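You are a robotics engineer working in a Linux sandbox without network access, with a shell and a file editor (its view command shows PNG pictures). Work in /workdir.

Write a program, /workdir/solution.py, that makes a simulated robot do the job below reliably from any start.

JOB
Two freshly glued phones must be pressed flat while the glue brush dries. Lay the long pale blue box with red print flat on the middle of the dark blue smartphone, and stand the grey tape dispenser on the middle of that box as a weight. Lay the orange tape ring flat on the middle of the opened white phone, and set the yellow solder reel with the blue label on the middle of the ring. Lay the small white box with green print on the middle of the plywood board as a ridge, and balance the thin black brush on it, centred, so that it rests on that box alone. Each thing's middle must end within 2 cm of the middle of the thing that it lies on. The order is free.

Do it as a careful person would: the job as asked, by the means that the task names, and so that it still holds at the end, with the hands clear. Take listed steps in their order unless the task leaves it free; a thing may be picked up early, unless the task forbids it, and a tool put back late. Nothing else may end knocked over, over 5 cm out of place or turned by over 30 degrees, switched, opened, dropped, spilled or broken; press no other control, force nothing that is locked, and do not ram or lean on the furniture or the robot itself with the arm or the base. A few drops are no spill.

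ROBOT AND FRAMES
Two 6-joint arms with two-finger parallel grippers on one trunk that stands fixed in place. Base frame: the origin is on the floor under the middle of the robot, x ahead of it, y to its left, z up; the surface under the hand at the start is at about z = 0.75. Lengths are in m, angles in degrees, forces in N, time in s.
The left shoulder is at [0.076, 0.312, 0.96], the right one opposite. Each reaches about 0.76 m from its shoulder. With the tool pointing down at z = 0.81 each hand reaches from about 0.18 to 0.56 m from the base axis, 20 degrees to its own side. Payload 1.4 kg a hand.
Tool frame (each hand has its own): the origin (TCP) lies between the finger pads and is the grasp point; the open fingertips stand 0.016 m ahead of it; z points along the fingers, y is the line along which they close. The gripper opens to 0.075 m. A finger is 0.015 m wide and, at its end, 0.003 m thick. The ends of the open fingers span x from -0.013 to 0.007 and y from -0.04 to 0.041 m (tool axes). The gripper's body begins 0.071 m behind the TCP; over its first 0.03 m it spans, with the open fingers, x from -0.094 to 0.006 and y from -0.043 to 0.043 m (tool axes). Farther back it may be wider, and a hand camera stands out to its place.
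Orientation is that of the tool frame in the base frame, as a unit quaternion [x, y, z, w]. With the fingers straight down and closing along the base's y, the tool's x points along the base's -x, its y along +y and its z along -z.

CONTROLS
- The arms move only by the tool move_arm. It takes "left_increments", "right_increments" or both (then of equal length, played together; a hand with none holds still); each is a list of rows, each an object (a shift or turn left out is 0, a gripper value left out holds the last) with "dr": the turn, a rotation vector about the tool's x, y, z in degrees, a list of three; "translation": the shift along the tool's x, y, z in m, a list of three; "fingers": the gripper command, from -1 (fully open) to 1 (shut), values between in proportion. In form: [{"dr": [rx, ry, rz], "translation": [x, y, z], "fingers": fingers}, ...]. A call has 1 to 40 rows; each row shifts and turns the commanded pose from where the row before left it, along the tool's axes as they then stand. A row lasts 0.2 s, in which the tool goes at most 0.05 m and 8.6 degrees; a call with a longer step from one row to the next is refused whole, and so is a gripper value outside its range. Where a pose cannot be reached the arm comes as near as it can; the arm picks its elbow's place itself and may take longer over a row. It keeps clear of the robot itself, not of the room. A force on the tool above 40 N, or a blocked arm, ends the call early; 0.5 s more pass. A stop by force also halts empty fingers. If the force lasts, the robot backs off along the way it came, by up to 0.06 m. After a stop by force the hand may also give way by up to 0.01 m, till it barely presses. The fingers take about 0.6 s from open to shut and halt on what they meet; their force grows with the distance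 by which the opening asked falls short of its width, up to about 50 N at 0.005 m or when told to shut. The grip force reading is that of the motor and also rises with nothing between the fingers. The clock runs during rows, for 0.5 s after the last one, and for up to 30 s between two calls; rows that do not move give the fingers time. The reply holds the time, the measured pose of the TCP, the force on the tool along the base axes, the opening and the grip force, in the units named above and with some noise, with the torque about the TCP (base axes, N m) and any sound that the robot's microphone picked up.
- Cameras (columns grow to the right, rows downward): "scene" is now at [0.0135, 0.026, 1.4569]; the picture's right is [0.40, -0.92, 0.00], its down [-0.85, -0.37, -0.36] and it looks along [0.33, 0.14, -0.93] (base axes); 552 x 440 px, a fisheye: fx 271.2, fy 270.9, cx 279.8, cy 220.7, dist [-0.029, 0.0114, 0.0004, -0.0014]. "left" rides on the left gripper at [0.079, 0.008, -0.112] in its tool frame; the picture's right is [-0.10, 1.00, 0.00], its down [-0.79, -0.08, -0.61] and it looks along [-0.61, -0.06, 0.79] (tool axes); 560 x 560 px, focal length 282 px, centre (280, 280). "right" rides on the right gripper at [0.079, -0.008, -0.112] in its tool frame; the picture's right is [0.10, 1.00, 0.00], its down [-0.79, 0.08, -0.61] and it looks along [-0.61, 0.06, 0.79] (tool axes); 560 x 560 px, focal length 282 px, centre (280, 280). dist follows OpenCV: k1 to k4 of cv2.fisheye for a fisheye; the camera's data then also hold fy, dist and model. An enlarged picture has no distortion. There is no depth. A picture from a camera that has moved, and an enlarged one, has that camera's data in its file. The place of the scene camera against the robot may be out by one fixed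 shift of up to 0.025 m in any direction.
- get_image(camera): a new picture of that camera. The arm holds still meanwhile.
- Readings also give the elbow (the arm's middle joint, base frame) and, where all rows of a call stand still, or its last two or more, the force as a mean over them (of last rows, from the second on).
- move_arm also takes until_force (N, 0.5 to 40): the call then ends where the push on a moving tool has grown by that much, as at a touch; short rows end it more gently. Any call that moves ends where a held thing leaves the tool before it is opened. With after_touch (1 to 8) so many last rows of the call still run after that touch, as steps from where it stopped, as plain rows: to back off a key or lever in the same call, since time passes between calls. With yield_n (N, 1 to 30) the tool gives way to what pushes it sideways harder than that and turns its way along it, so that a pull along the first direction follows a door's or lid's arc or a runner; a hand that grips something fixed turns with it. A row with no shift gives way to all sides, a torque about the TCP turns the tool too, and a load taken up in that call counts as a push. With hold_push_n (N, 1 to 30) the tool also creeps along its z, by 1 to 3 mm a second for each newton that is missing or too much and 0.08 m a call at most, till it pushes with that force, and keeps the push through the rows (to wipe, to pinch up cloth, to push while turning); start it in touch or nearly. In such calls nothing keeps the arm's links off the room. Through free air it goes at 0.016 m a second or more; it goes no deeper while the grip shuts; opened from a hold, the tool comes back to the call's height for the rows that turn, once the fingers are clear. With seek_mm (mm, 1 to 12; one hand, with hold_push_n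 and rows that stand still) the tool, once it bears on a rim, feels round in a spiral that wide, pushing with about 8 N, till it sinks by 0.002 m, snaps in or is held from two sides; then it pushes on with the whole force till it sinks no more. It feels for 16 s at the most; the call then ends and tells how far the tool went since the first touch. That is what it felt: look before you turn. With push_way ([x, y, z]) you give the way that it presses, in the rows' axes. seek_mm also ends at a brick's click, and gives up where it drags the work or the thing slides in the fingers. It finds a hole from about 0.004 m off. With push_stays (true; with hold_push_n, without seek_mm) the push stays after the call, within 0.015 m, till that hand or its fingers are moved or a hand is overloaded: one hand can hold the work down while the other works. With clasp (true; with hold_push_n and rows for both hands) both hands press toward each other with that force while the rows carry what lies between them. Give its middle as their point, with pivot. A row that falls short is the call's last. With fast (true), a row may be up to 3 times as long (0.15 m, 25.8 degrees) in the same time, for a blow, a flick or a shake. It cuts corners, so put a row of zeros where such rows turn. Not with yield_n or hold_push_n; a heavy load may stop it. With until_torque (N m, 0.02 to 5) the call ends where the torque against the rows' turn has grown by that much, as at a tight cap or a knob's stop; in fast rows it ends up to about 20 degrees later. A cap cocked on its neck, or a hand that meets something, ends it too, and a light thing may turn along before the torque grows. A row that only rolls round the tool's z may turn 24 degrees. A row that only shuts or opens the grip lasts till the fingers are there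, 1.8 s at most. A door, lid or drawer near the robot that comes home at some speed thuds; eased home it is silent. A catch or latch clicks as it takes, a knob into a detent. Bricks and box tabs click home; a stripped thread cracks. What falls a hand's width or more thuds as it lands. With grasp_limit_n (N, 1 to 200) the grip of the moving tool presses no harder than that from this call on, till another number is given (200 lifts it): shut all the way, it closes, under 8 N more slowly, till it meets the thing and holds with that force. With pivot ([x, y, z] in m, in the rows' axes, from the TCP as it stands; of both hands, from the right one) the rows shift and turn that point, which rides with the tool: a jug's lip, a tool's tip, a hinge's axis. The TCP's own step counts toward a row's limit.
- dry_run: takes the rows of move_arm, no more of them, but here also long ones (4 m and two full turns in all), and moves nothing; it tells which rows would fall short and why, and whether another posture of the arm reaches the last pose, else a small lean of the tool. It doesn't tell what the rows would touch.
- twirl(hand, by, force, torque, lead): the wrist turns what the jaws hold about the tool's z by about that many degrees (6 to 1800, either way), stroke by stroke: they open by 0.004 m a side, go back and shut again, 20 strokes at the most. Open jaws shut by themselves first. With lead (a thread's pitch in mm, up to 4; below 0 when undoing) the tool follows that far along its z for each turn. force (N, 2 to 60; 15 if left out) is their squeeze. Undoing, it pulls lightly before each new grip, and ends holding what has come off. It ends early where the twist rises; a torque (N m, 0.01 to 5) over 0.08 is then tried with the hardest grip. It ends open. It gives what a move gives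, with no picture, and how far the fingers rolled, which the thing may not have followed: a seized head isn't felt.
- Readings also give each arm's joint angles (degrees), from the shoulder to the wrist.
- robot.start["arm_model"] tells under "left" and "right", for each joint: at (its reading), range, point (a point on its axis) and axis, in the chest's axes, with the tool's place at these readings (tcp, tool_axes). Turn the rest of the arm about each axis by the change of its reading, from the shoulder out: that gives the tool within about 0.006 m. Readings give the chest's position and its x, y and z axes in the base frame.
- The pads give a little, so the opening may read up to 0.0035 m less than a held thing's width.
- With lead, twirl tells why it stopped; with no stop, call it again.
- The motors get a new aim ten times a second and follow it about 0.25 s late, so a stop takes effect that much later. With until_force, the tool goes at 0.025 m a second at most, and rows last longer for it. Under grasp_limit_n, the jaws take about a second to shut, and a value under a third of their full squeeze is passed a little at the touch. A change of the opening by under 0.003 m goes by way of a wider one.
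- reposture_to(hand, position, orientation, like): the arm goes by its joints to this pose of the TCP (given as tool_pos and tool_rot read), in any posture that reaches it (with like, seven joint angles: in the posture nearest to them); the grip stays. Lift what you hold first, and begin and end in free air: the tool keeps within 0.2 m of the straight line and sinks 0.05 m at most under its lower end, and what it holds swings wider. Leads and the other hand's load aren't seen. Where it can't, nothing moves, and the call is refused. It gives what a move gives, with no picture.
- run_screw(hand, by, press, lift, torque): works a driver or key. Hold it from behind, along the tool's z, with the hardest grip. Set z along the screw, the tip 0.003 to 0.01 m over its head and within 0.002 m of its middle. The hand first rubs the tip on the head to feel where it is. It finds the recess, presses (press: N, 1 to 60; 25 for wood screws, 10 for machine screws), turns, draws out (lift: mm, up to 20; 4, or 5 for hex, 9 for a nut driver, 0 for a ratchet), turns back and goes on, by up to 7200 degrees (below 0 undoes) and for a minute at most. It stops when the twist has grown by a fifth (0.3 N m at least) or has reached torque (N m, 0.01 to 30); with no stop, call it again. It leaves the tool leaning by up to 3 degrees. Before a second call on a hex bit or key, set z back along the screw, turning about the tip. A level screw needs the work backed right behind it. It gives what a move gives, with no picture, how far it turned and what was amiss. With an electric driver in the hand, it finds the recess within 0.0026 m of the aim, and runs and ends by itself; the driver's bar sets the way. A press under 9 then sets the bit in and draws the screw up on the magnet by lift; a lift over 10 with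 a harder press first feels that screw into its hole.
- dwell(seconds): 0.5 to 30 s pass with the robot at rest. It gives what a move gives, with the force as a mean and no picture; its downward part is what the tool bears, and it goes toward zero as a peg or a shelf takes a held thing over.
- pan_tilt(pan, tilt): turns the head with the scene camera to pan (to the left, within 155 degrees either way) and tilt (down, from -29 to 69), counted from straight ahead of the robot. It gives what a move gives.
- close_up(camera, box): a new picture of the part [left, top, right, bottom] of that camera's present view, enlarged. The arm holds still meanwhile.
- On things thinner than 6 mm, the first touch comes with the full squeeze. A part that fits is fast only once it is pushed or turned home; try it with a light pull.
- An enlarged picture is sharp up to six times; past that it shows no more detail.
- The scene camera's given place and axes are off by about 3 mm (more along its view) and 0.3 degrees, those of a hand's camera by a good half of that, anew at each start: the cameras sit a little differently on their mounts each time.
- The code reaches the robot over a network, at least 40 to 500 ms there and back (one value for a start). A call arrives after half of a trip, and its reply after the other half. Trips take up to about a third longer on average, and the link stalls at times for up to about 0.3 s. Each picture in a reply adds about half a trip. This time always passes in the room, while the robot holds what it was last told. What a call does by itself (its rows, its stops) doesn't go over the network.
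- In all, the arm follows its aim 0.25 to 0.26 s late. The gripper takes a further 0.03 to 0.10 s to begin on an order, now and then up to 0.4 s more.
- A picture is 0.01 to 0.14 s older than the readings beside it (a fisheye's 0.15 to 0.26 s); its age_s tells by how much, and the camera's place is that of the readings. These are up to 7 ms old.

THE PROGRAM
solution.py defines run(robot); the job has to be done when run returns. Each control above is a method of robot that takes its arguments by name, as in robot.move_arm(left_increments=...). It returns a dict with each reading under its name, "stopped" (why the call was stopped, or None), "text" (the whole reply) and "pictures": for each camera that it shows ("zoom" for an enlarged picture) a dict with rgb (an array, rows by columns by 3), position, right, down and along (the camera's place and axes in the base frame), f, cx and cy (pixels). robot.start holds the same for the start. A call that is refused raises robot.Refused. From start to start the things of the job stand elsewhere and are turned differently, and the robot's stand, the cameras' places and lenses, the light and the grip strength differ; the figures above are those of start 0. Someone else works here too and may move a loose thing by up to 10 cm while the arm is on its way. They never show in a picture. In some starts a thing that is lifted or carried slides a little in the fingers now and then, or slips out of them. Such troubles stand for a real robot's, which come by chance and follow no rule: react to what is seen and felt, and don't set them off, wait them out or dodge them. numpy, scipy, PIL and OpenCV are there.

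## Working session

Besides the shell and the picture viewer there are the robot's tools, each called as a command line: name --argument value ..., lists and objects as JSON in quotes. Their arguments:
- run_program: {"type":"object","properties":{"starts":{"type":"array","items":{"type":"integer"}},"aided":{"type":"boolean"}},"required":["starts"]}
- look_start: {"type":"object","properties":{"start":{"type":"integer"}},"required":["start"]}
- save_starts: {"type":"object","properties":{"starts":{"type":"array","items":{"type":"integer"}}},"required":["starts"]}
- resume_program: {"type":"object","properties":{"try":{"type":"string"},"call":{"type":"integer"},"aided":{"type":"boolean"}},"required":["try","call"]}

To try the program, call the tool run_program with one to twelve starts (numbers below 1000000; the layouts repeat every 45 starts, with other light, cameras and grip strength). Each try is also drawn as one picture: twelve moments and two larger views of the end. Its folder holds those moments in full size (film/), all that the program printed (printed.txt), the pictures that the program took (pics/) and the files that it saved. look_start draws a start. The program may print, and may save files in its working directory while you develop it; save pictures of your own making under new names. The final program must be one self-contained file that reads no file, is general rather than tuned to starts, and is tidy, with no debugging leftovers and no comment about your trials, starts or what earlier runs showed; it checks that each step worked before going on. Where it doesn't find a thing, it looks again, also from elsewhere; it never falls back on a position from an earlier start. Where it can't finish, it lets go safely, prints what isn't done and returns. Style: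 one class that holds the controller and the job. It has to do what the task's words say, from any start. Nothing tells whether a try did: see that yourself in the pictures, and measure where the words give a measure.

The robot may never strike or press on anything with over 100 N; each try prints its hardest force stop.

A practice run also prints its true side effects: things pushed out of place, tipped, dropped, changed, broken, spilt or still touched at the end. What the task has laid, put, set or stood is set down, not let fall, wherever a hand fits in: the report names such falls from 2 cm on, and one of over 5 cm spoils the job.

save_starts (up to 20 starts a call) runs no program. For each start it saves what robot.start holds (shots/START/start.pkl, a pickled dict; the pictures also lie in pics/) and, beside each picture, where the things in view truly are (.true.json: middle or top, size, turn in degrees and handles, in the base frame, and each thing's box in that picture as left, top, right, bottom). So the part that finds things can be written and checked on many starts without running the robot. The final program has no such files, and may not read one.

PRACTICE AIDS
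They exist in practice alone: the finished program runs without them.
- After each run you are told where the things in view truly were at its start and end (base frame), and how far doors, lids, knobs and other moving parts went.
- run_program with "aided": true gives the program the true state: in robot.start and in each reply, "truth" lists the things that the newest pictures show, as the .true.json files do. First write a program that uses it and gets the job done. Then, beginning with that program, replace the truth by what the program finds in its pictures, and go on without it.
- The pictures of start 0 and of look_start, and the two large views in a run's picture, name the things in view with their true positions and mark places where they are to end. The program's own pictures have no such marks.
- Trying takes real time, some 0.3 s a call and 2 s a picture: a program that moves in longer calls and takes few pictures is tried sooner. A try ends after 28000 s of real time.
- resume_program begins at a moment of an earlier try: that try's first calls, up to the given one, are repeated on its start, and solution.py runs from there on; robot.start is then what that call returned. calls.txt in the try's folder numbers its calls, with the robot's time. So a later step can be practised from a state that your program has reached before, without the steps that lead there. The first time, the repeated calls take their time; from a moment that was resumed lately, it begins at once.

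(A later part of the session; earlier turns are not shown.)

```bash
cd /workdir && ls -la . dev runs && cat dev/p1.py
```

```text
.:
total 32
drwxr-xr-x  7 agent agent 4096 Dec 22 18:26 .
drwxr-xr-x 22 root  root  4096 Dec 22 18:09 ..
drwxr-xr-x  2 agent agent 4096 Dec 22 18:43 dev
drwxr-xr-x  2 agent agent 4096 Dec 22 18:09 pics
drwxr-xr-x 21 agent agent 4096 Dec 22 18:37 runs
drwxr-xr-x 52 agent agent 4096 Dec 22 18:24 shots
-rw-r--r--  1 agent agent 2113 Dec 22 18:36 solution.py
drwxr-xr-x  3 agent agent 4096 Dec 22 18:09 start0

dev:
total 2912
drwxr-xr-x 2 agent agent    4096 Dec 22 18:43 .
drwxr-xr-x 7 agent agent    4096 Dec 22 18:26 ..
-rw-r--r-- 1 agent agent    1360 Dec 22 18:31 base.py
-rw-r--r-- 1 agent agent    2700 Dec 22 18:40 col.py
-rw-r--r-- 1 agent agent    1906 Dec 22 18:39 data.py
-rw-r--r-- 1 agent agent    1264 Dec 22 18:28 kin.py
-rw-r--r-- 1 agent agent 2602447 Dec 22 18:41 m.png
-rw-r--r-- 1 agent agent  296443 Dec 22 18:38 m2.png
-rw-r--r-- 1 agent agent    2323 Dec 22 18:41 meas.py
-rw-r--r-- 1 agent agent     586 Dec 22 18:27 mont.py
-rw-r--r-- 1 agent agent   16425 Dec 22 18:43 p1.py
-rw-r--r-- 1 agent agent    1408 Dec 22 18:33 reg.py
-rw-r--r-- 1 agent agent    3518 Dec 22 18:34 reg2.py
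-rw-r--r-- 1 agent agent    1309 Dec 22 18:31 t1.py
-rw-r--r-- 1 agent agent     987 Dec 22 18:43 t2.py
-rw-r--r-- 1 agent agent     567 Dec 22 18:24 tab.py
-rw-r--r-- 1 agent agent     731 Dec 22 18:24 tab2.py

runs:
total 84
drwxr-xr-x 21 agent agent 4096 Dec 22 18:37 .
drwxr-xr-x  7 agent agent 4096 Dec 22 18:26 ..
drwxr-xr-x  3 agent agent 4096 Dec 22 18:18 002_start1
drwxr-xr-x  4 agent agent 4096 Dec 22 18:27 005_start0
drwxr-xr-x  4 agent agent 4096 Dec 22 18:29 006_start0
drwxr-xr-x  4 agent agent 4096 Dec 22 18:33 007_start0
drwxr-xr-x  4 agent agent 4096 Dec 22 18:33 007_start13
drwxr-xr-x  4 agent agent 4096 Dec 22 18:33 007_start4
drwxr-xr-x  4 agent agent 4096 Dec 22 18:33 007_start8
drwxr-xr-x  4 agent agent 4096 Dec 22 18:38 008_start101
drwxr-xr-x  4 agent agent 4096 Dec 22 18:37 008_start102
drwxr-xr-x  4 agent agent 4096 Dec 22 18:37 008_start106
drwxr-xr-x  4 agent agent 4096 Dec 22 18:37 008_start111
drwxr-xr-x  4 agent agent 4096 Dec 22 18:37 008_start118
drwxr-xr-x  4 agent agent 4096 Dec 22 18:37 008_start120
drwxr-xr-x  4 agent agent 4096 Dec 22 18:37 008_start126
drwxr-xr-x  4 agent agent 4096 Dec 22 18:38 008_start129
drwxr-xr-x  4 agent agent 4096 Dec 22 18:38 008_start130
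drwxr-xr-x  4 agent agent 4096 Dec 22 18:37 008_start131
drwxr-xr-x  4 agent agent 4096 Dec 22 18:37 008_start92
drwxr-xr-x  4 agent agent 4096 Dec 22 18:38 008_start96
"""Weigh down two freshly glued phones and balance the glue brush on a ridge.

The head camera maps the table top from above and finds the things on it by their shape and
colours. The arms' own readings are off by degrees, so each hand learns its true pose by matching
its camera's picture with that map. The things are then carried one by one, and the table is
looked over again after each, until every thing lies on the middle of the one it belongs on.

A thing's place is [x, y, height of its underside, yaw]; a hand's pose is (position, axes).
"""
import cv2
import numpy as np
from scipy.optimize import least_squares
from scipy.spatial.transform import Rotation

# What goes on what, in the preferred order.
JOB = {"ring": "white phone", "reel": "ring", "white box": "board", "brush": "white box",
       "blue box": "smartphone", "dispenser": "blue box"}

# The map shows the table's plane at 1 mm a pixel, with x upward and y to the left.
TABLE = 0.75
MAP_CORNER = np.array([0.92, 0.64])
MAP_SHAPE = (800, 1260)
PIXEL = 0.001
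TILES_X, TILES_Y = (0.22, 0.5, 0.86), (-0.52, -0.19, 0.19, 0.56)
MEAN_COLOUR = np.array([138, 100, 90], np.float32)

# Ranges of brightness, of (R - G) / (R + G + B) and of (G - B) / (R + G + B).
COLOURS = {
    "white": ((135, 999), (-0.06, 0.04), (-0.06, 0.045)),
    "pale": ((95, 999), (-0.06, 0.055), (-0.06, 0.085)),
    "grey": ((45, 215), (-0.04, 0.04), (-0.04, 0.04)),
    "black": ((0, 66), (-0.06, 0.05), (-0.06, 0.05)),
    "red": ((0, 190), (0.17, 1), (-0.09, 0.06)),
    "green": ((50, 215), (-1, -0.02), (0.085, 1)),
    "olive": ((20, 150), (-0.15, 0.025), (0.0, 0.2)),
    "navy": ((15, 150), (-0.15, 0.03), (-1, -0.04)),
    "blue": ((55, 215), (-1, -0.04), (-1, -0.06)),
    "yellow": ((45, 230), (-0.02, 0.15), (0.15, 1)),
    "orange": ((30, 210), (0.17, 0.5), (0.125, 1)),
    "cream": ((115, 999), (-0.04, 0.07), (0.04, 0.17)),
    "brown": ((55, 140), (0.12, 0.23), (0.05, 0.12)),
}

# Sizes in mm, in the thing's own axes (x along it, z up from its underside).
# paint: (colour, share of the region that shows it, region); a region is a block
#   (x0, x1, y0, y1, z0, z1) or a band round the axis (r0, r1, z0, z1).
# lines: further sharp edges, as (x, y, z) corners; circles: the like, as (r, z).
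THINGS = {
    "dispenser": dict(
        size=(150, 58, 72), walls=0,
        paint=[("cream", 0.8, (-48, -8, -6, 6, 65, 71)), ("cream", 0.8, (10, 55, -6, 6, 60, 64)),
               ("grey", 0.8, (-60, 65, 20, 26, 22, 32)), ("grey", 0.8, (-60, 65, -26, -20, 22, 32))],
        lines=[[(-75, 28 * s, 2), (-75, 28 * s, 24), (-60, 28 * s, 42), (-35, 28 * s, 52),
                (20, 28 * s, 33), (40, 28 * s, 34), (56, 28 * s, 53), (75, 28 * s, 53)] for s in (-1, 1)]
        + [[(-53, 9 * s, 62), (-40, 9 * s, 70), (-24, 9 * s, 72), (70, 9 * s, 55)] for s in (-1, 1)]
        + [[(74, -25, 53), (74, 25, 53)]]),
    "reel": dict(
        size=(52, 52, 26), round=True, circles=[(23, 26)],
        paint=[("blue", 0.65, (8, 21, 26, 26)), ("yellow", 0.7, (24, 25, 26, 26)),
               ("white", 0.35, (-16, -8, -12, 12, 26, 26))]),
    "brush": dict(
        size=(140, 9, 16), walls=6,
        paint=[("black", 0.9, (-25, 20, -2, 2, 3, 5)), ("black", 0.9, (20, 66, -2, 2, 3, 5)),
               ("pale", 0.6, (-60, -36, -4, 4, 13, 16))]),
    "blue box": dict(
        size=(120, 50, 24), lines=[[(-58, -18, 24), (58, -18, 24)]],
        paint=[("white", 0.75, (-57, -2, -14, 23, 24, 24)), ("white", 0.95, (2, 22, -14, 23, 24, 24)),
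               ("red", 0.9, (29, 46, 0, 12, 24, 24)), ("red", 0.6, (-50, -31, 1, 10, 24, 24))]),
    "white box": dict(
        size=(100, 40, 30), lines=[[(-48, -15, 30), (48, -15, 30)]],
        paint=[("white", 0.7, (-47, -2, -12, 18, 30, 30)), ("white", 0.95, (2, 18, -12, 18, 30, 30)),
               ("green", 0.9, (24, 38, 0, 9, 30, 30)), ("green", 0.7, (-45, 45, -19, -16, 30, 30))]),
    "ring": dict(
        size=(52, 52, 12), round=True, circles=[(17.5, 12)],
        paint=[("orange", 0.9, (19, 25, 12, 12)), ("orange", 0.9, (20, 24, 2, 10))]),
    "smartphone": dict(
        size=(158, 76, 9),
        paint=[("navy", 0.9, (-73, 0, -32, 32, 9, 9)), ("navy", 0.9, (0, 73, -32, 32, 9, 9))]),
    "white phone": dict(
        size=(142, 72, 7),
        paint=[("pale", 0.8, (-56, 0, -20, 20, 6, 6)), ("olive", 0.7, (42, 65, -28, 28, 5, 5)),
               ("pale", 0.8, (-62, 62, 34.5, 35.5, 6, 6)), ("pale", 0.8, (-62, 62, -35.5, -34.5, 6, 6))]),
    "board": dict(
        size=(266, 108, 9),
        paint=[("brown", 0.85, (-126, -30, -48, 48, 9, 9)), ("brown", 0.85, (30, 126, -48, 48, 9, 9))]),
}
FOUND = 0.6  # the least match, of 1, at which a thing counts as seen


class PhonePress:
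    """The controller and the job."""

    # ------------------------------------------------------------------ geometry

    @staticmethod
    def turn(yaw):
        return Rotation.from_euler("z", yaw).as_matrix()

    @staticmethod
    def size(name):
        return np.array(THINGS[name]["size"]) / 1000

    def top(self, name):
        return self.places[name][2] + self.size(name)[2]

    def put(self, points, place):
        """Points of a thing's own frame, in the base frame."""
        return points @ self.turn(place[3]).T + place[:3]

    @staticmethod
    def circle(radius, z, count=40):
        angles = np.linspace(0, 2 * np.pi, count + 1)
        return np.c_[radius * np.cos(angles), radius * np.sin(angles), np.full(count + 1, z)]

    def outline(self, name, z, grown=0.0):
        """The closed outline of a thing's footprint, at a height of its own frame."""
        a, b = self.size(name)[:2] / 2 + grown
        if THINGS[name].get("round"):
            return self.circle(a, z)
        return np.array([(a, b, z), (-a, b, z), (-a, -b, z), (a, -b, z), (a, b, z)])

    def hull(self, name, place, grown=0.0):
        return self.put(np.r_[self.outline(name, 0, grown), self.outline(name, self.size(name)[2], grown)], place)

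    def covers(self, name, point):
        """Whether a thing's footprint holds the point."""
        outline = self.put(self.outline(name, 0), self.places[name])[:, :2].astype(np.float32)
        return cv2.pointPolygonTest(outline, (float(point[0]), float(point[1])), False) > 0

    def load(self, name):
        """The things that lie over this one."""
        return [other for other, place in self.places.items()
                if other != name and name in self.places
                and place[2] > self.top(name) - 0.002 and self.covers(name, place)]

    # ------------------------------------------------------------------ pictures

    @staticmethod
    def camera_axes(picture):
        return np.array([picture["right"], picture["down"], picture["along"]])

    def project(self, picture, points):
        x, y, z = self.camera_axes(picture) @ (np.asarray(points) - picture["position"]).T
        if "dist" in picture:
            off = np.hypot(x, y) + 1e-9
            angle = np.arctan2(off, z)
            z = off / (angle * np.polyval([*picture["dist"][::-1], 1], angle ** 2))
        return np.c_[picture["cx"] + picture["f"] * x / z, picture["cy"] + picture["f"] * y / z]

    @staticmethod
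    def along_sight(eye, points, z):
        """Where the lines of sight through the points meet a height."""
        return eye + (points - eye) * (eye[2] - z) / (eye[2] - points[..., 2:3])

    def on_map(self, eye, points):
        """The rows and columns of the map in which points appear from the eye."""
        return (MAP_CORNER - self.along_sight(eye, points, TABLE)[..., :2]) / PIXEL

    @staticmethod
    def lens(picture):
        return np.array([[picture["f"], 0, picture["cx"] - 0.5], [0, picture["f"], picture["cy"] - 0.5], [0, 0, 1]])

    def flatten(self, picture):
        """A picture laid on the table's plane, and the part of the map that it shows."""
        plane = np.array([[0, -PIXEL, MAP_CORNER[0]], [-PIXEL, 0, MAP_CORNER[1]], [0, 0, TABLE]])
        plane[:, 2] -= picture["position"]
        warp = self.lens(picture) @ self.camera_axes(picture) @ plane
        free = picture.get("free", np.ones(picture["rgb"].shape[:2], np.uint8))
        rgb, shown = (cv2.warpPerspective(image, warp, MAP_SHAPE[::-1], flags=cv2.INTER_LINEAR | cv2.WARP_INVERSE_MAP)
                      for image in (picture["rgb"], free))
        rows, columns = np.ogrid[:MAP_SHAPE[0], :MAP_SHAPE[1]]
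        ahead = warp[2, 0] * columns + warp[2, 1] * rows + warp[2, 2] > 0
        return rgb.astype(np.float32), (cv2.erode(shown, np.ones((5, 5), np.uint8)) > 0) & ahead

    def mosaic(self, tiles):
        """The head's enlarged pictures joined into one view, evened out in exposure and colour."""
        rgb, shown = self.flatten(tiles[0])
        for tile in tiles[1:]:
            part, new = self.flatten(tile)
            rgb[new & ~shown] = part[new & ~shown] * rgb[new & shown].mean(0) / part[new & shown].mean(0)
            shown |= new
        rgb *= MEAN_COLOUR / rgb[100:600, 170:1090].mean((0, 1))
        return self.make_view(rgb, shown, tiles[0]["position"])

    @staticmethod
    def make_view(rgb, shown, eye):
        """What the finders work on: colour coordinates and the direction of edges."""
        red, green, blue = cv2.split(rgb)
        total = red + green + blue + 10
        smooth = cv2.GaussianBlur(np.log(rgb + 25), (0, 0), 0.8)
        down, right = (cv2.Sobel(smooth, cv2.CV_32F, *way, scale=1 / 8) for way in ((0, 1), (1, 0)))
        dd, rr, dr = ((a * b) @ np.ones(3, np.float32) for a, b in ((down, down), (right, right), (down, right)))
        scale = np.sqrt(dd + rr + 1e-6) * (np.sqrt(dd + rr) + 0.15)
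        return dict(rgb=rgb, shown=shown, eye=eye, edges=((dd - rr) / scale, 2 * dr / scale), colours={},
                    tones=(total / 3, (red - green) / total, (green - blue) / total))

    @staticmethod
    def colour(view, name):
        """How well each pixel of a view fits a colour, from 0 to 1."""
        if name not in view["colours"]:
            fits = [np.minimum(tone - low, high - tone) / soft + 0.5
                    for tone, (low, high), soft in zip(view["tones"], COLOURS[name], (24, 0.025, 0.025))]
            view["colours"][name] = np.minimum.reduce(fits).clip(0, 1) * view["shown"]
        return view["colours"][name]

    def bare(self, view, names, grown=0.003):
        """The part of a view that the named things leave free."""
        free = view["shown"].astype(np.uint8)
        for name in names:
            corners = self.on_map(view["eye"], self.hull(name, self.places[name], grown))
            cv2.fillConvexPoly(free, cv2.convexHull(corners[:, ::-1].round().astype(np.int32)), 0)
        return free

    # ------------------------------------------------------------------ finding things

    @staticmethod
    def region_points(region):
        """Points spread evenly through a region of THINGS."""
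        spread = np.random.default_rng(0).random((120, 3))
        if len(region) == 6:
            return (region[::2] + spread * np.subtract(region[1::2], region[::2])) / 1000
        radius, z = (region[::2] + spread[:, :2] * np.subtract(region[1::2], region[::2])).T
        angle = np.linspace(0, 2 * np.pi, len(spread), endpoint=False)
        return np.c_[radius * np.cos(angle), radius * np.sin(angle), z] / 1000

    def edge_points(self, name, place, eye):
        """Points on those edges of a thing that face the eye, and the edges' directions."""
        thing = THINGS[name]
        lines = [np.array(line) / 1000 for line in thing.get("lines", [])]
        lines += [self.circle(r / 1000, z / 1000) for r, z in thing.get("circles", [])]
        walls = thing.get("walls", thing["size"][2]) / 1000
        if walls:
            lines.append(self.outline(name, walls))
        own_eye = (eye - place[:3]) @ self.turn(place[3])
        foot = self.outline(name, 0)
        lines += [np.array([a, b]) for a, b in zip(foot, foot[1:]) if np.cross(b - a, own_eye - a)[2] < 0]
        points, ways = [], []
        for line in lines:
            for a, b in zip(line, line[1:]):
                count = max(1, round(np.linalg.norm(b - a) / 0.004))
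                points += [a + (b - a) * (i + 0.5) / count for i in range(count)]
                ways += [(b - a) / np.linalg.norm(b - a)] * count
        return np.array(points), np.array(ways)

    def sample(self, view, images, points, places):
        """The images' values at a thing's points (columns), for many places of it (rows)."""
        cos, sin = np.cos(places[:, 3:]), np.sin(places[:, 3:])
        x, y, z = points.T
        spots = np.stack([cos * x - sin * y, sin * x + cos * y, z + 0 * cos], -1) + places[:, None, :3]
        spots = np.ascontiguousarray(self.on_map(view["eye"], spots)[..., ::-1], np.float32)
        return [cv2.remap(image, spots, None, cv2.INTER_LINEAR) for image in images]

    def match(self, view, name, places, free):
        """How well a thing's colours and edges are seen at places near each other, and how much of it."""
        paints = []
        for colour, share, region in THINGS[name]["paint"]:
            fits, seen = self.sample(view, (self.colour(view, colour), free), self.region_points(region), places)
            doubt = 0.1 * seen.shape[1] * (1 - seen.mean(1)) + 1e-6
            paints.append(((fits * seen).sum(1) / share + 0.7 * doubt) / (seen.sum(1) + doubt))
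        paints = np.minimum(paints, 1)
        middle = places.mean(0)
        points, ways = self.edge_points(name, middle, view["eye"])
        start, end = (self.on_map(view["eye"], self.put(p, middle)) for p in (points, points + 0.001 * ways))
        angle = 2 * np.arctan2(*(end - start).T[::-1])
        first, second, seen = self.sample(view, (*view["edges"], free), points, places)
        edges = -((first * np.cos(angle) + second * np.sin(angle)) * seen).sum(1) / (seen.sum(1) + 5)
        return (paints.min(0) + paints.mean(0)) / 2, edges, seen.mean(1)

    def fit(self, view, name, guess, free, steps=(0.002, 0.0005)):
        """The best place for a thing near a guess, the match there, and how much of it is in view."""
        grid = np.mgrid[-4:5, -4:5, 0:1, -3:4].reshape(4, -1).T
        lever = 0.01 if THINGS[name].get("round") else 0.4 * self.size(name)[0]
        for step in steps:
            places = guess + grid * (step, step, 0, step / lever)
            paint, edges, seen = self.match(view, name, places, free)
            best = np.argmax(0.5 * paint + edges)
            guess = places[best]
        return guess, paint[best] * min(1.0, 0.3 + 2.2 * edges[best]), seen[best], paint[best], edges[best]

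    def guesses(self, view, name, free):
        """The places on the table where a view shows a thing's colours best."""
        coarse, layers = 3, []
        foot = self.on_map(view["eye"], view["eye"] * (1, 1, 0))
        for colour, share, region in THINGS[name]["paint"]:
            points = self.region_points(region)
            zoom = (view["eye"][2] - TABLE) / (view["eye"][2] - TABLE - points[:, 2].mean())
            warp = np.c_[np.eye(2) * coarse * zoom, foot[::-1] * (1 - zoom)]
            fits = cv2.blur(np.where(free > 0, self.colour(view, colour) / share, np.float32(0.4)), (coarse, coarse))
            layers.append((points, cv2.warpAffine(fits, warp, (MAP_SHAPE[1] // coarse, MAP_SHAPE[0] // coarse),
                                                  flags=cv2.INTER_LINEAR | cv2.WARP_INVERSE_MAP)))
        half = int(self.size(name)[0] * 0.6 / PIXEL / coarse) + 1
        yaws = np.radians(np.arange(0, 360, 30 if THINGS[name].get("round") else 5))
        scores = []
        for yaw in yaws:
            shares = []
            for points, layer in layers:
                kernel = np.zeros((2 * half + 1,) * 2, np.float32)
                cells = (half - (points @ self.turn(yaw).T)[:, :2] / PIXEL / coarse).round().astype(int)
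                np.add.at(kernel, tuple(cells.T), 1 / len(cells))
                shares.append(cv2.filter2D(layer, -1, kernel, borderType=cv2.BORDER_CONSTANT))
            scores.append(np.min(shares, 0).clip(0, 1) + np.mean(np.clip(shares, 0, 1.3), 0))
        best, turns = np.max(scores, 0), np.argmax(scores, 0)
        for _ in range(5):
            cell = np.unravel_index(best.argmax(), best.shape)
            yield np.array([*(MAP_CORNER - np.array(cell) * coarse * PIXEL), TABLE, yaws[turns[cell]]])
            cv2.circle(best, (int(cell[1]), int(cell[0])), 4, 0, -1)
```

```bash
cd /workdir && cat dev/base.py dev/reg2.py dev/data.py dev/t2.py solution.py
```

```text
import numpy as np, cv2
from scipy.spatial.transform import Rotation as Rot
BASE={'left':np.array([0.06,0.3,0.96]),'right':np.array([0.06,-0.3,0.96])}
DOWN=np.diag([-1.,1,-1])
def att(h,t,r=0):
    return Rot.from_euler('ZY',[h,-t],degrees=True).as_matrix()@DOWN@Rot.from_euler('z',r,degrees=True).as_matrix()
def ik(hand,p,R):
    W=p-0.1663*R[:,2]-0.044*R[:,0]-BASE[hand]
    az=np.arctan2(W[1],W[0])
    A=Rot.from_euler('z',-az).as_matrix()@R
    be=np.arcsin(A[1,2]); ta=np.arctan2(A[0,2],-A[2,2])
    M=(Rot.from_euler('YX',[-ta,be]).as_matrix()@DOWN).T@A
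    roll=np.arctan2(M[1,0],M[0,0])
    dx=np.hypot(W[0],W[1])-0.074*np.sin(ta)-0.02; dz=W[2]+0.074*np.cos(ta)
    D=np.hypot(dx,dz); a,b=0.264,0.25224
    bend=np.arccos(np.clip((D*D-a*a-b*b)/(2*a*b),-1,1))
    q2=np.arctan2(dx,dz)-np.arctan2(b*np.sin(bend),a+b*np.cos(bend))
    q4=bend+np.radians(13.76)
    q=np.degrees([az,q2,q4,np.pi-ta-q2-q4,be,roll])
    return D,q
def project(pic,P):
    P=np.asarray(P,float); d=P-pic['position']
    X,Y,Z=d@pic['right'],d@pic['down'],d@pic['along']
    if 'dist' in pic:
        r=np.hypot(X,Y)+1e-12; th=np.arctan2(r,Z); k=pic['dist']
        td=th*(1+k[0]*th**2+k[1]*th**4+k[2]*th**6+k[3]*th**8)
        return np.stack([pic['cx']+pic['f']*td*X/r,pic['cy']+pic['fy']*td*Y/r],-1)
    return np.stack([pic['cx']+pic['f']*X/Z,pic['cy']+pic['f']*Y/Z],-1)
from reg import *
from scipy.optimize import least_squares
def detail(im,res):
    g=np.log(im.astype(np.float32)+12)
    return cv2.GaussianBlur(g,(0,0),0.8)-cv2.GaussianBlur(g,(0,0),0.008/res)
def moved(p,x,pivot):
    R=Rot.from_rotvec(x[:3]).as_matrix(); q=dict(p)
    q['position']=pivot+R@(p['position']-pivot)+x[3:]
    for k in('right','down','along'): q[k]=R@p[k]
    return q
def lift(p,uv,z):
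    d=np.c_[(uv[:,0]-p['cx'])/p['f'],(uv[:,1]-p['cy'])/p['f'],np.ones(len(uv))]@axes(p)
    return p['position']+d*((z-p['position'][2])/d[:,2])[:,None]
MASK=np.ones((560,560),np.uint8)
cv2.fillPoly(MASK,[np.array([[0,560],[0,470],[50,380],[195,240],[365,235],[510,370],[560,470],[560,560]])],0)
rng=np.random.default_rng(0)
def register(pic,maps,tcp,Z=0.75,verbose=False):
    pic=dict(pic,mask=MASK); x=np.zeros(6)
    for res,half,rad,tol,steep in((0.002,12,26,4.,0.42),(0.001,16,14,2.,0.35),(0.001,16,4,1.2,0.3)):
        cur=moved(pic,x,tcp); im,m=ortho(cur,Z,res); im=detail(im,res); D,V=maps[res]
        g=np.mgrid[10:400:22,10:560:22][::-1].reshape(2,-1).T.astype(float)
        P=lift(cur,g,Z); d=P-cur['position']
        ok=(((np.c_[(g-280)/cur['f'],np.ones(len(g))]@axes(cur))[:,2]<0)&(-d[:,2]/np.linalg.norm(d,axis=1)>steep))
        ij=np.c_[(X1-P[ok,0])/res,(Y1-P[ok,1])/res]; ij=np.unique((ij/(half*0.7)).round(),axis=0)*half*0.7
        A=[];B=[]
        for i,j in ij.astype(int):
            w=half+rad
            if i<w or j<w or i>=D.shape[0]-w or j>=D.shape[1]-w: continue
            if not m[i-half:i+half+1,j-half:j+half+1].all(): continue
            c=cv2.matchTemplate(D[i-w:i+w+1,j-w:j+w+1],im[i-half:i+half+1,j-half:j+half+1],cv2.TM_CCOEFF_NORMED)
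            _,pk,_,(b,a)=cv2.minMaxLoc(c)
            if pk<0.5 or a in(0,2*rad) or b in(0,2*rad): continue
            da=(c[a-1,b]-c[a+1,b])/(2*(c[a-1,b]-2*pk+c[a+1,b])-1e-9); db=(c[a,b-1]-c[a,b+1])/(2*(c[a,b-1]-2*pk+c[a,b+1])-1e-9)
            A.append([X1-i*res,Y1-j*res,Z]); B.append([X1-(i+a+da-rad)*res,Y1-(j+b+db-rad)*res,Z])
        if len(A)<6: return None
        uv=project(cur,A); B=np.array(B)
        ok,rv,tv,inl=cv2.solvePnPRansac(B,uv-.5,Kmat(pic),None,iterationsCount=300,reprojectionError=tol*1.5,flags=cv2.SOLVEPNP_AP3P)
        if not ok: return None
        inl=inl[:,0]
        f=lambda x:np.r_[((lift(moved(pic,x,tcp),uv[inl],Z)-B[inl])[:,:2]/(0.0005*tol)).ravel(),x[:3]/0.1,x[3:]/0.02]
        x=least_squares(f,x,loss='soft_l1',x_scale=[.1]*3+[.02]*3).x
        e=np.linalg.norm((lift(moved(pic,x,tcp),uv,Z)-B)[:,:2],axis=1)
        if verbose: print('   ',len(ij),len(A),len(inl),(e<0.002).sum(),np.median(e)*1000,np.degrees(x[:3]),x[3:]*1000)
    return x,(e<0.002).sum(),len(A),np.median(e)
if __name__=='__main__':
  for s in (0,8,13,4):
    log=pickle.load(open(f'runs/007_start{s}/log.pkl','rb'))
    tiles=[r['pictures']['zoom'] for t,r in log if t=='tile']
    maps={}
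    M,V=mosaic(tiles,0.75,0.001); maps[0.001]=(detail(M,0.001),V)
    M,V=mosaic(tiles,0.75,0.002); maps[0.002]=(detail(M,0.002),V)
    print('start',s)
    for t,r in log:
        if 'left_tool_pos' in r: st=r
        if t=='hand':
            h=list(r['pictures'])[0]; t0=time.time()
            o=register(r['pictures'][h],maps,np.array(st[h+'_tool_pos']))
            R=Rot.from_quat(st[h+'_tool_rot']).as_matrix()
            print(h,st[h+'_tool_pos'],None if o is None else (np.degrees(o[0][:3]).round(1),np.degrees(R.T@o[0][:3]).round(1),(o[0][3:]*1000).round(1),int(o[1]),o[2],round(o[3]*1000,2)),round(time.time()-t0,2))
from reg import *
from reg2 import moved
import glob
from scipy.optimize import least_squares
NAMES={'blue cable box':'blue box','blue smartphone':'smartphone','tape dispenser':'dispenser','heat tape roll':'ring','solder reel':'reel','opened white phone':'white phone','small white cable box':'white box','plywood work board':'board','black board brush':'brush'}
def corners(t):
    sz=np.array(t['size']); 
    if t['name']=='blue smartphone': sz=np.array([0.076,0.158,0.009])
    c=np.array([[i,j,k] for i in(-.5,.5) for j in(-.5,.5) for k in(-.5,.5)])*sz
    return c@Rot.from_euler('z',t['yaw'],degrees=True).as_matrix().T+t['centre']
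def truecam(recs):
    obs=[]
    for r in recs:
        pic=r['pictures']['zoom']
        for t in r['truth']:
            if 'box' in t and t['name'] in ('blue cable box','small white cable box','plywood work board','blue smartphone','opened white phone','dark phone mid-frame','pale phone mid-frame','red glue box','red tool kit box'):
                b=np.array(t['box'])
                if b.min()>0 and b.max()<551: obs.append((pic,corners(t),b))
    def f(x):
        e=[]
        for pic,c,b in obs:
            uv=project(moved(pic,x,pic['position']),c); e+=list(np.r_[uv.min(0),uv.max(0)]-b)
        return np.r_[e,x[:3]/0.01]
    o=least_squares(f,np.zeros(6),loss='soft_l1',x_scale=0.01)
    return o.x,np.abs(o.fun).mean()
def surveys():
    out=[]
    for f in sorted(glob.glob('/workdir/runs/00[78]_start*/log.pkl')):
        log=pickle.load(open(f,'rb'))
        recs=[r for t,r in log if t=='tile']
        T={t['name']:t for r in recs for t in r['truth']}
        out.append((f.split('/')[-2],recs,T,log))
    return out
if __name__=='__main__':
    pts={'blue box':[(0.0,0.0,0.012),(-0.01,0.015,.012)],}
    for name,recs,T,log in surveys():
        x,e=truecam(recs)
        print(name,np.degrees(x[:3]).round(2),(x[3:]*1000).round(1),round(e,2))
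from data import *
import p1,time
from p1 import *
from mont import mont
P=PhonePress(); P.places={}
ORDER=(1,4,0,2,3,5)
res={}
ims=[]
for nm,recs,T,log in surveys()[int(sys.argv[1]):int(sys.argv[2])]:
    t0=time.time()
    tiles=[dict(recs[i]['pictures']['zoom']) for i in ORDER]
    for t in tiles: t['position']=t['position']-[0,0,0.015]
    v=P.mosaic(tiles); free=v['shown'].astype(np.float32)
    out=[]
    for tn,n in NAMES.items():
        f=[P.fit(v,n,g,free) for g in P.guesses(v,n,free)]
        c=np.array(T[tn]['centre'])
        good=[x for x in f if np.linalg.norm(x[0][:2]-c[:2])<0.04]; bad=[x for x in f if np.linalg.norm(x[0][:2]-c[:2])>=0.04]
        g=max(good,key=lambda x:.5*x[3]+x[4]) if good else None; b=max(bad,key=lambda x:x[1]) if bad else None
        out.append('%s'%('%3d %3d p%2d e%2d'%(*((g[0][:2]-c[:2])*1000),min(99,g[3]*100),g[4]*100) if g else ' NONE ')+(' x%2d'%(b[1]*100) if b else '    '))
    print(nm[-3:],'|'.join(out),round(time.time()-t0))
import numpy as np, cv2
from scipy.spatial.transform import Rotation as Rot
BASE={'left':np.array([0.06,0.3,0.96]),'right':np.array([0.06,-0.3,0.96])}
DOWN=np.diag([-1.,1,-1])
def att(h,t,r=0):
    return Rot.from_euler('ZY',[h,-t],degrees=True).as_matrix()@DOWN@Rot.from_euler('z',r,degrees=True).as_matrix()
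def ik(hand,p,R):
    W=p-0.1663*R[:,2]-0.044*R[:,0]-BASE[hand]
    az=np.arctan2(W[1],W[0])
    A=Rot.from_euler('z',-az).as_matrix()@R
    be=np.arcsin(A[1,2]); ta=np.arctan2(A[0,2],-A[2,2])
    M=(Rot.from_euler('YX',[-ta,be]).as_matrix()@DOWN).T@A
    roll=np.arctan2(M[1,0],M[0,0])
    dx=np.hypot(W[0],W[1])-0.074*np.sin(ta)-0.02; dz=W[2]+0.074*np.cos(ta)
    D=np.hypot(dx,dz); a,b=0.264,0.25224
    bend=np.arccos(np.clip((D*D-a*a-b*b)/(2*a*b),-1,1))
    q2=np.arctan2(dx,dz)-np.arctan2(b*np.sin(bend),a+b*np.cos(bend))
    q4=bend+np.radians(13.76)
    q=np.degrees([az,q2,q4,np.pi-ta-q2-q4,be,roll])
    return D,q
def project(pic,P):
    P=np.asarray(P,float); d=P-pic['position']
    X,Y,Z=d@pic['right'],d@pic['down'],d@pic['along']
    if 'dist' in pic:
        r=np.hypot(X,Y)+1e-12; th=np.arctan2(r,Z); k=pic['dist']
        td=th*(1+k[0]*th**2+k[1]*th**4+k[2]*th**6+k[3]*th**8)
        return np.stack([pic['cx']+pic['f']*td*X/r,pic['cy']+pic['fy']*td*Y/r],-1)
    return np.stack([pic['cx']+pic['f']*X/Z,pic['cy']+pic['f']*Y/Z],-1)
import pickle
def run(robot):
    log=[]
    def rec(tag,r):
        log.append((tag,r)); return r
    def zoom(tag,P):
        uv=project(scene,P); return rec(tag,robot.close_up(camera='scene',box=[int(v) for v in np.r_[uv.min(0),uv.max(0)+1]]))
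    robot.reposture_to(hand='left',position=[0.2,0.55,1.0],orientation=[0,1,0,0])
    robot.reposture_to(hand='right',position=[0.2,-0.55,1.0],orientation=[0,1,0,0])
    rec('pt',robot.pan_tilt(pan=0,tilt=55))
    r=rec('scene',robot.get_image(camera='scene')); scene=r['pictures']['scene']
    for x0,x1 in((0.22,0.5),(0.5,0.86)):
        for y0,y1 in((-0.52,-0.19),(-0.19,0.19),(0.19,0.56)):
            zoom('tile',[[x,y,0.75] for x in(x0,x1) for y in(y0,y1)])
    pickle.dump(log,open('log.pkl','wb'))
```

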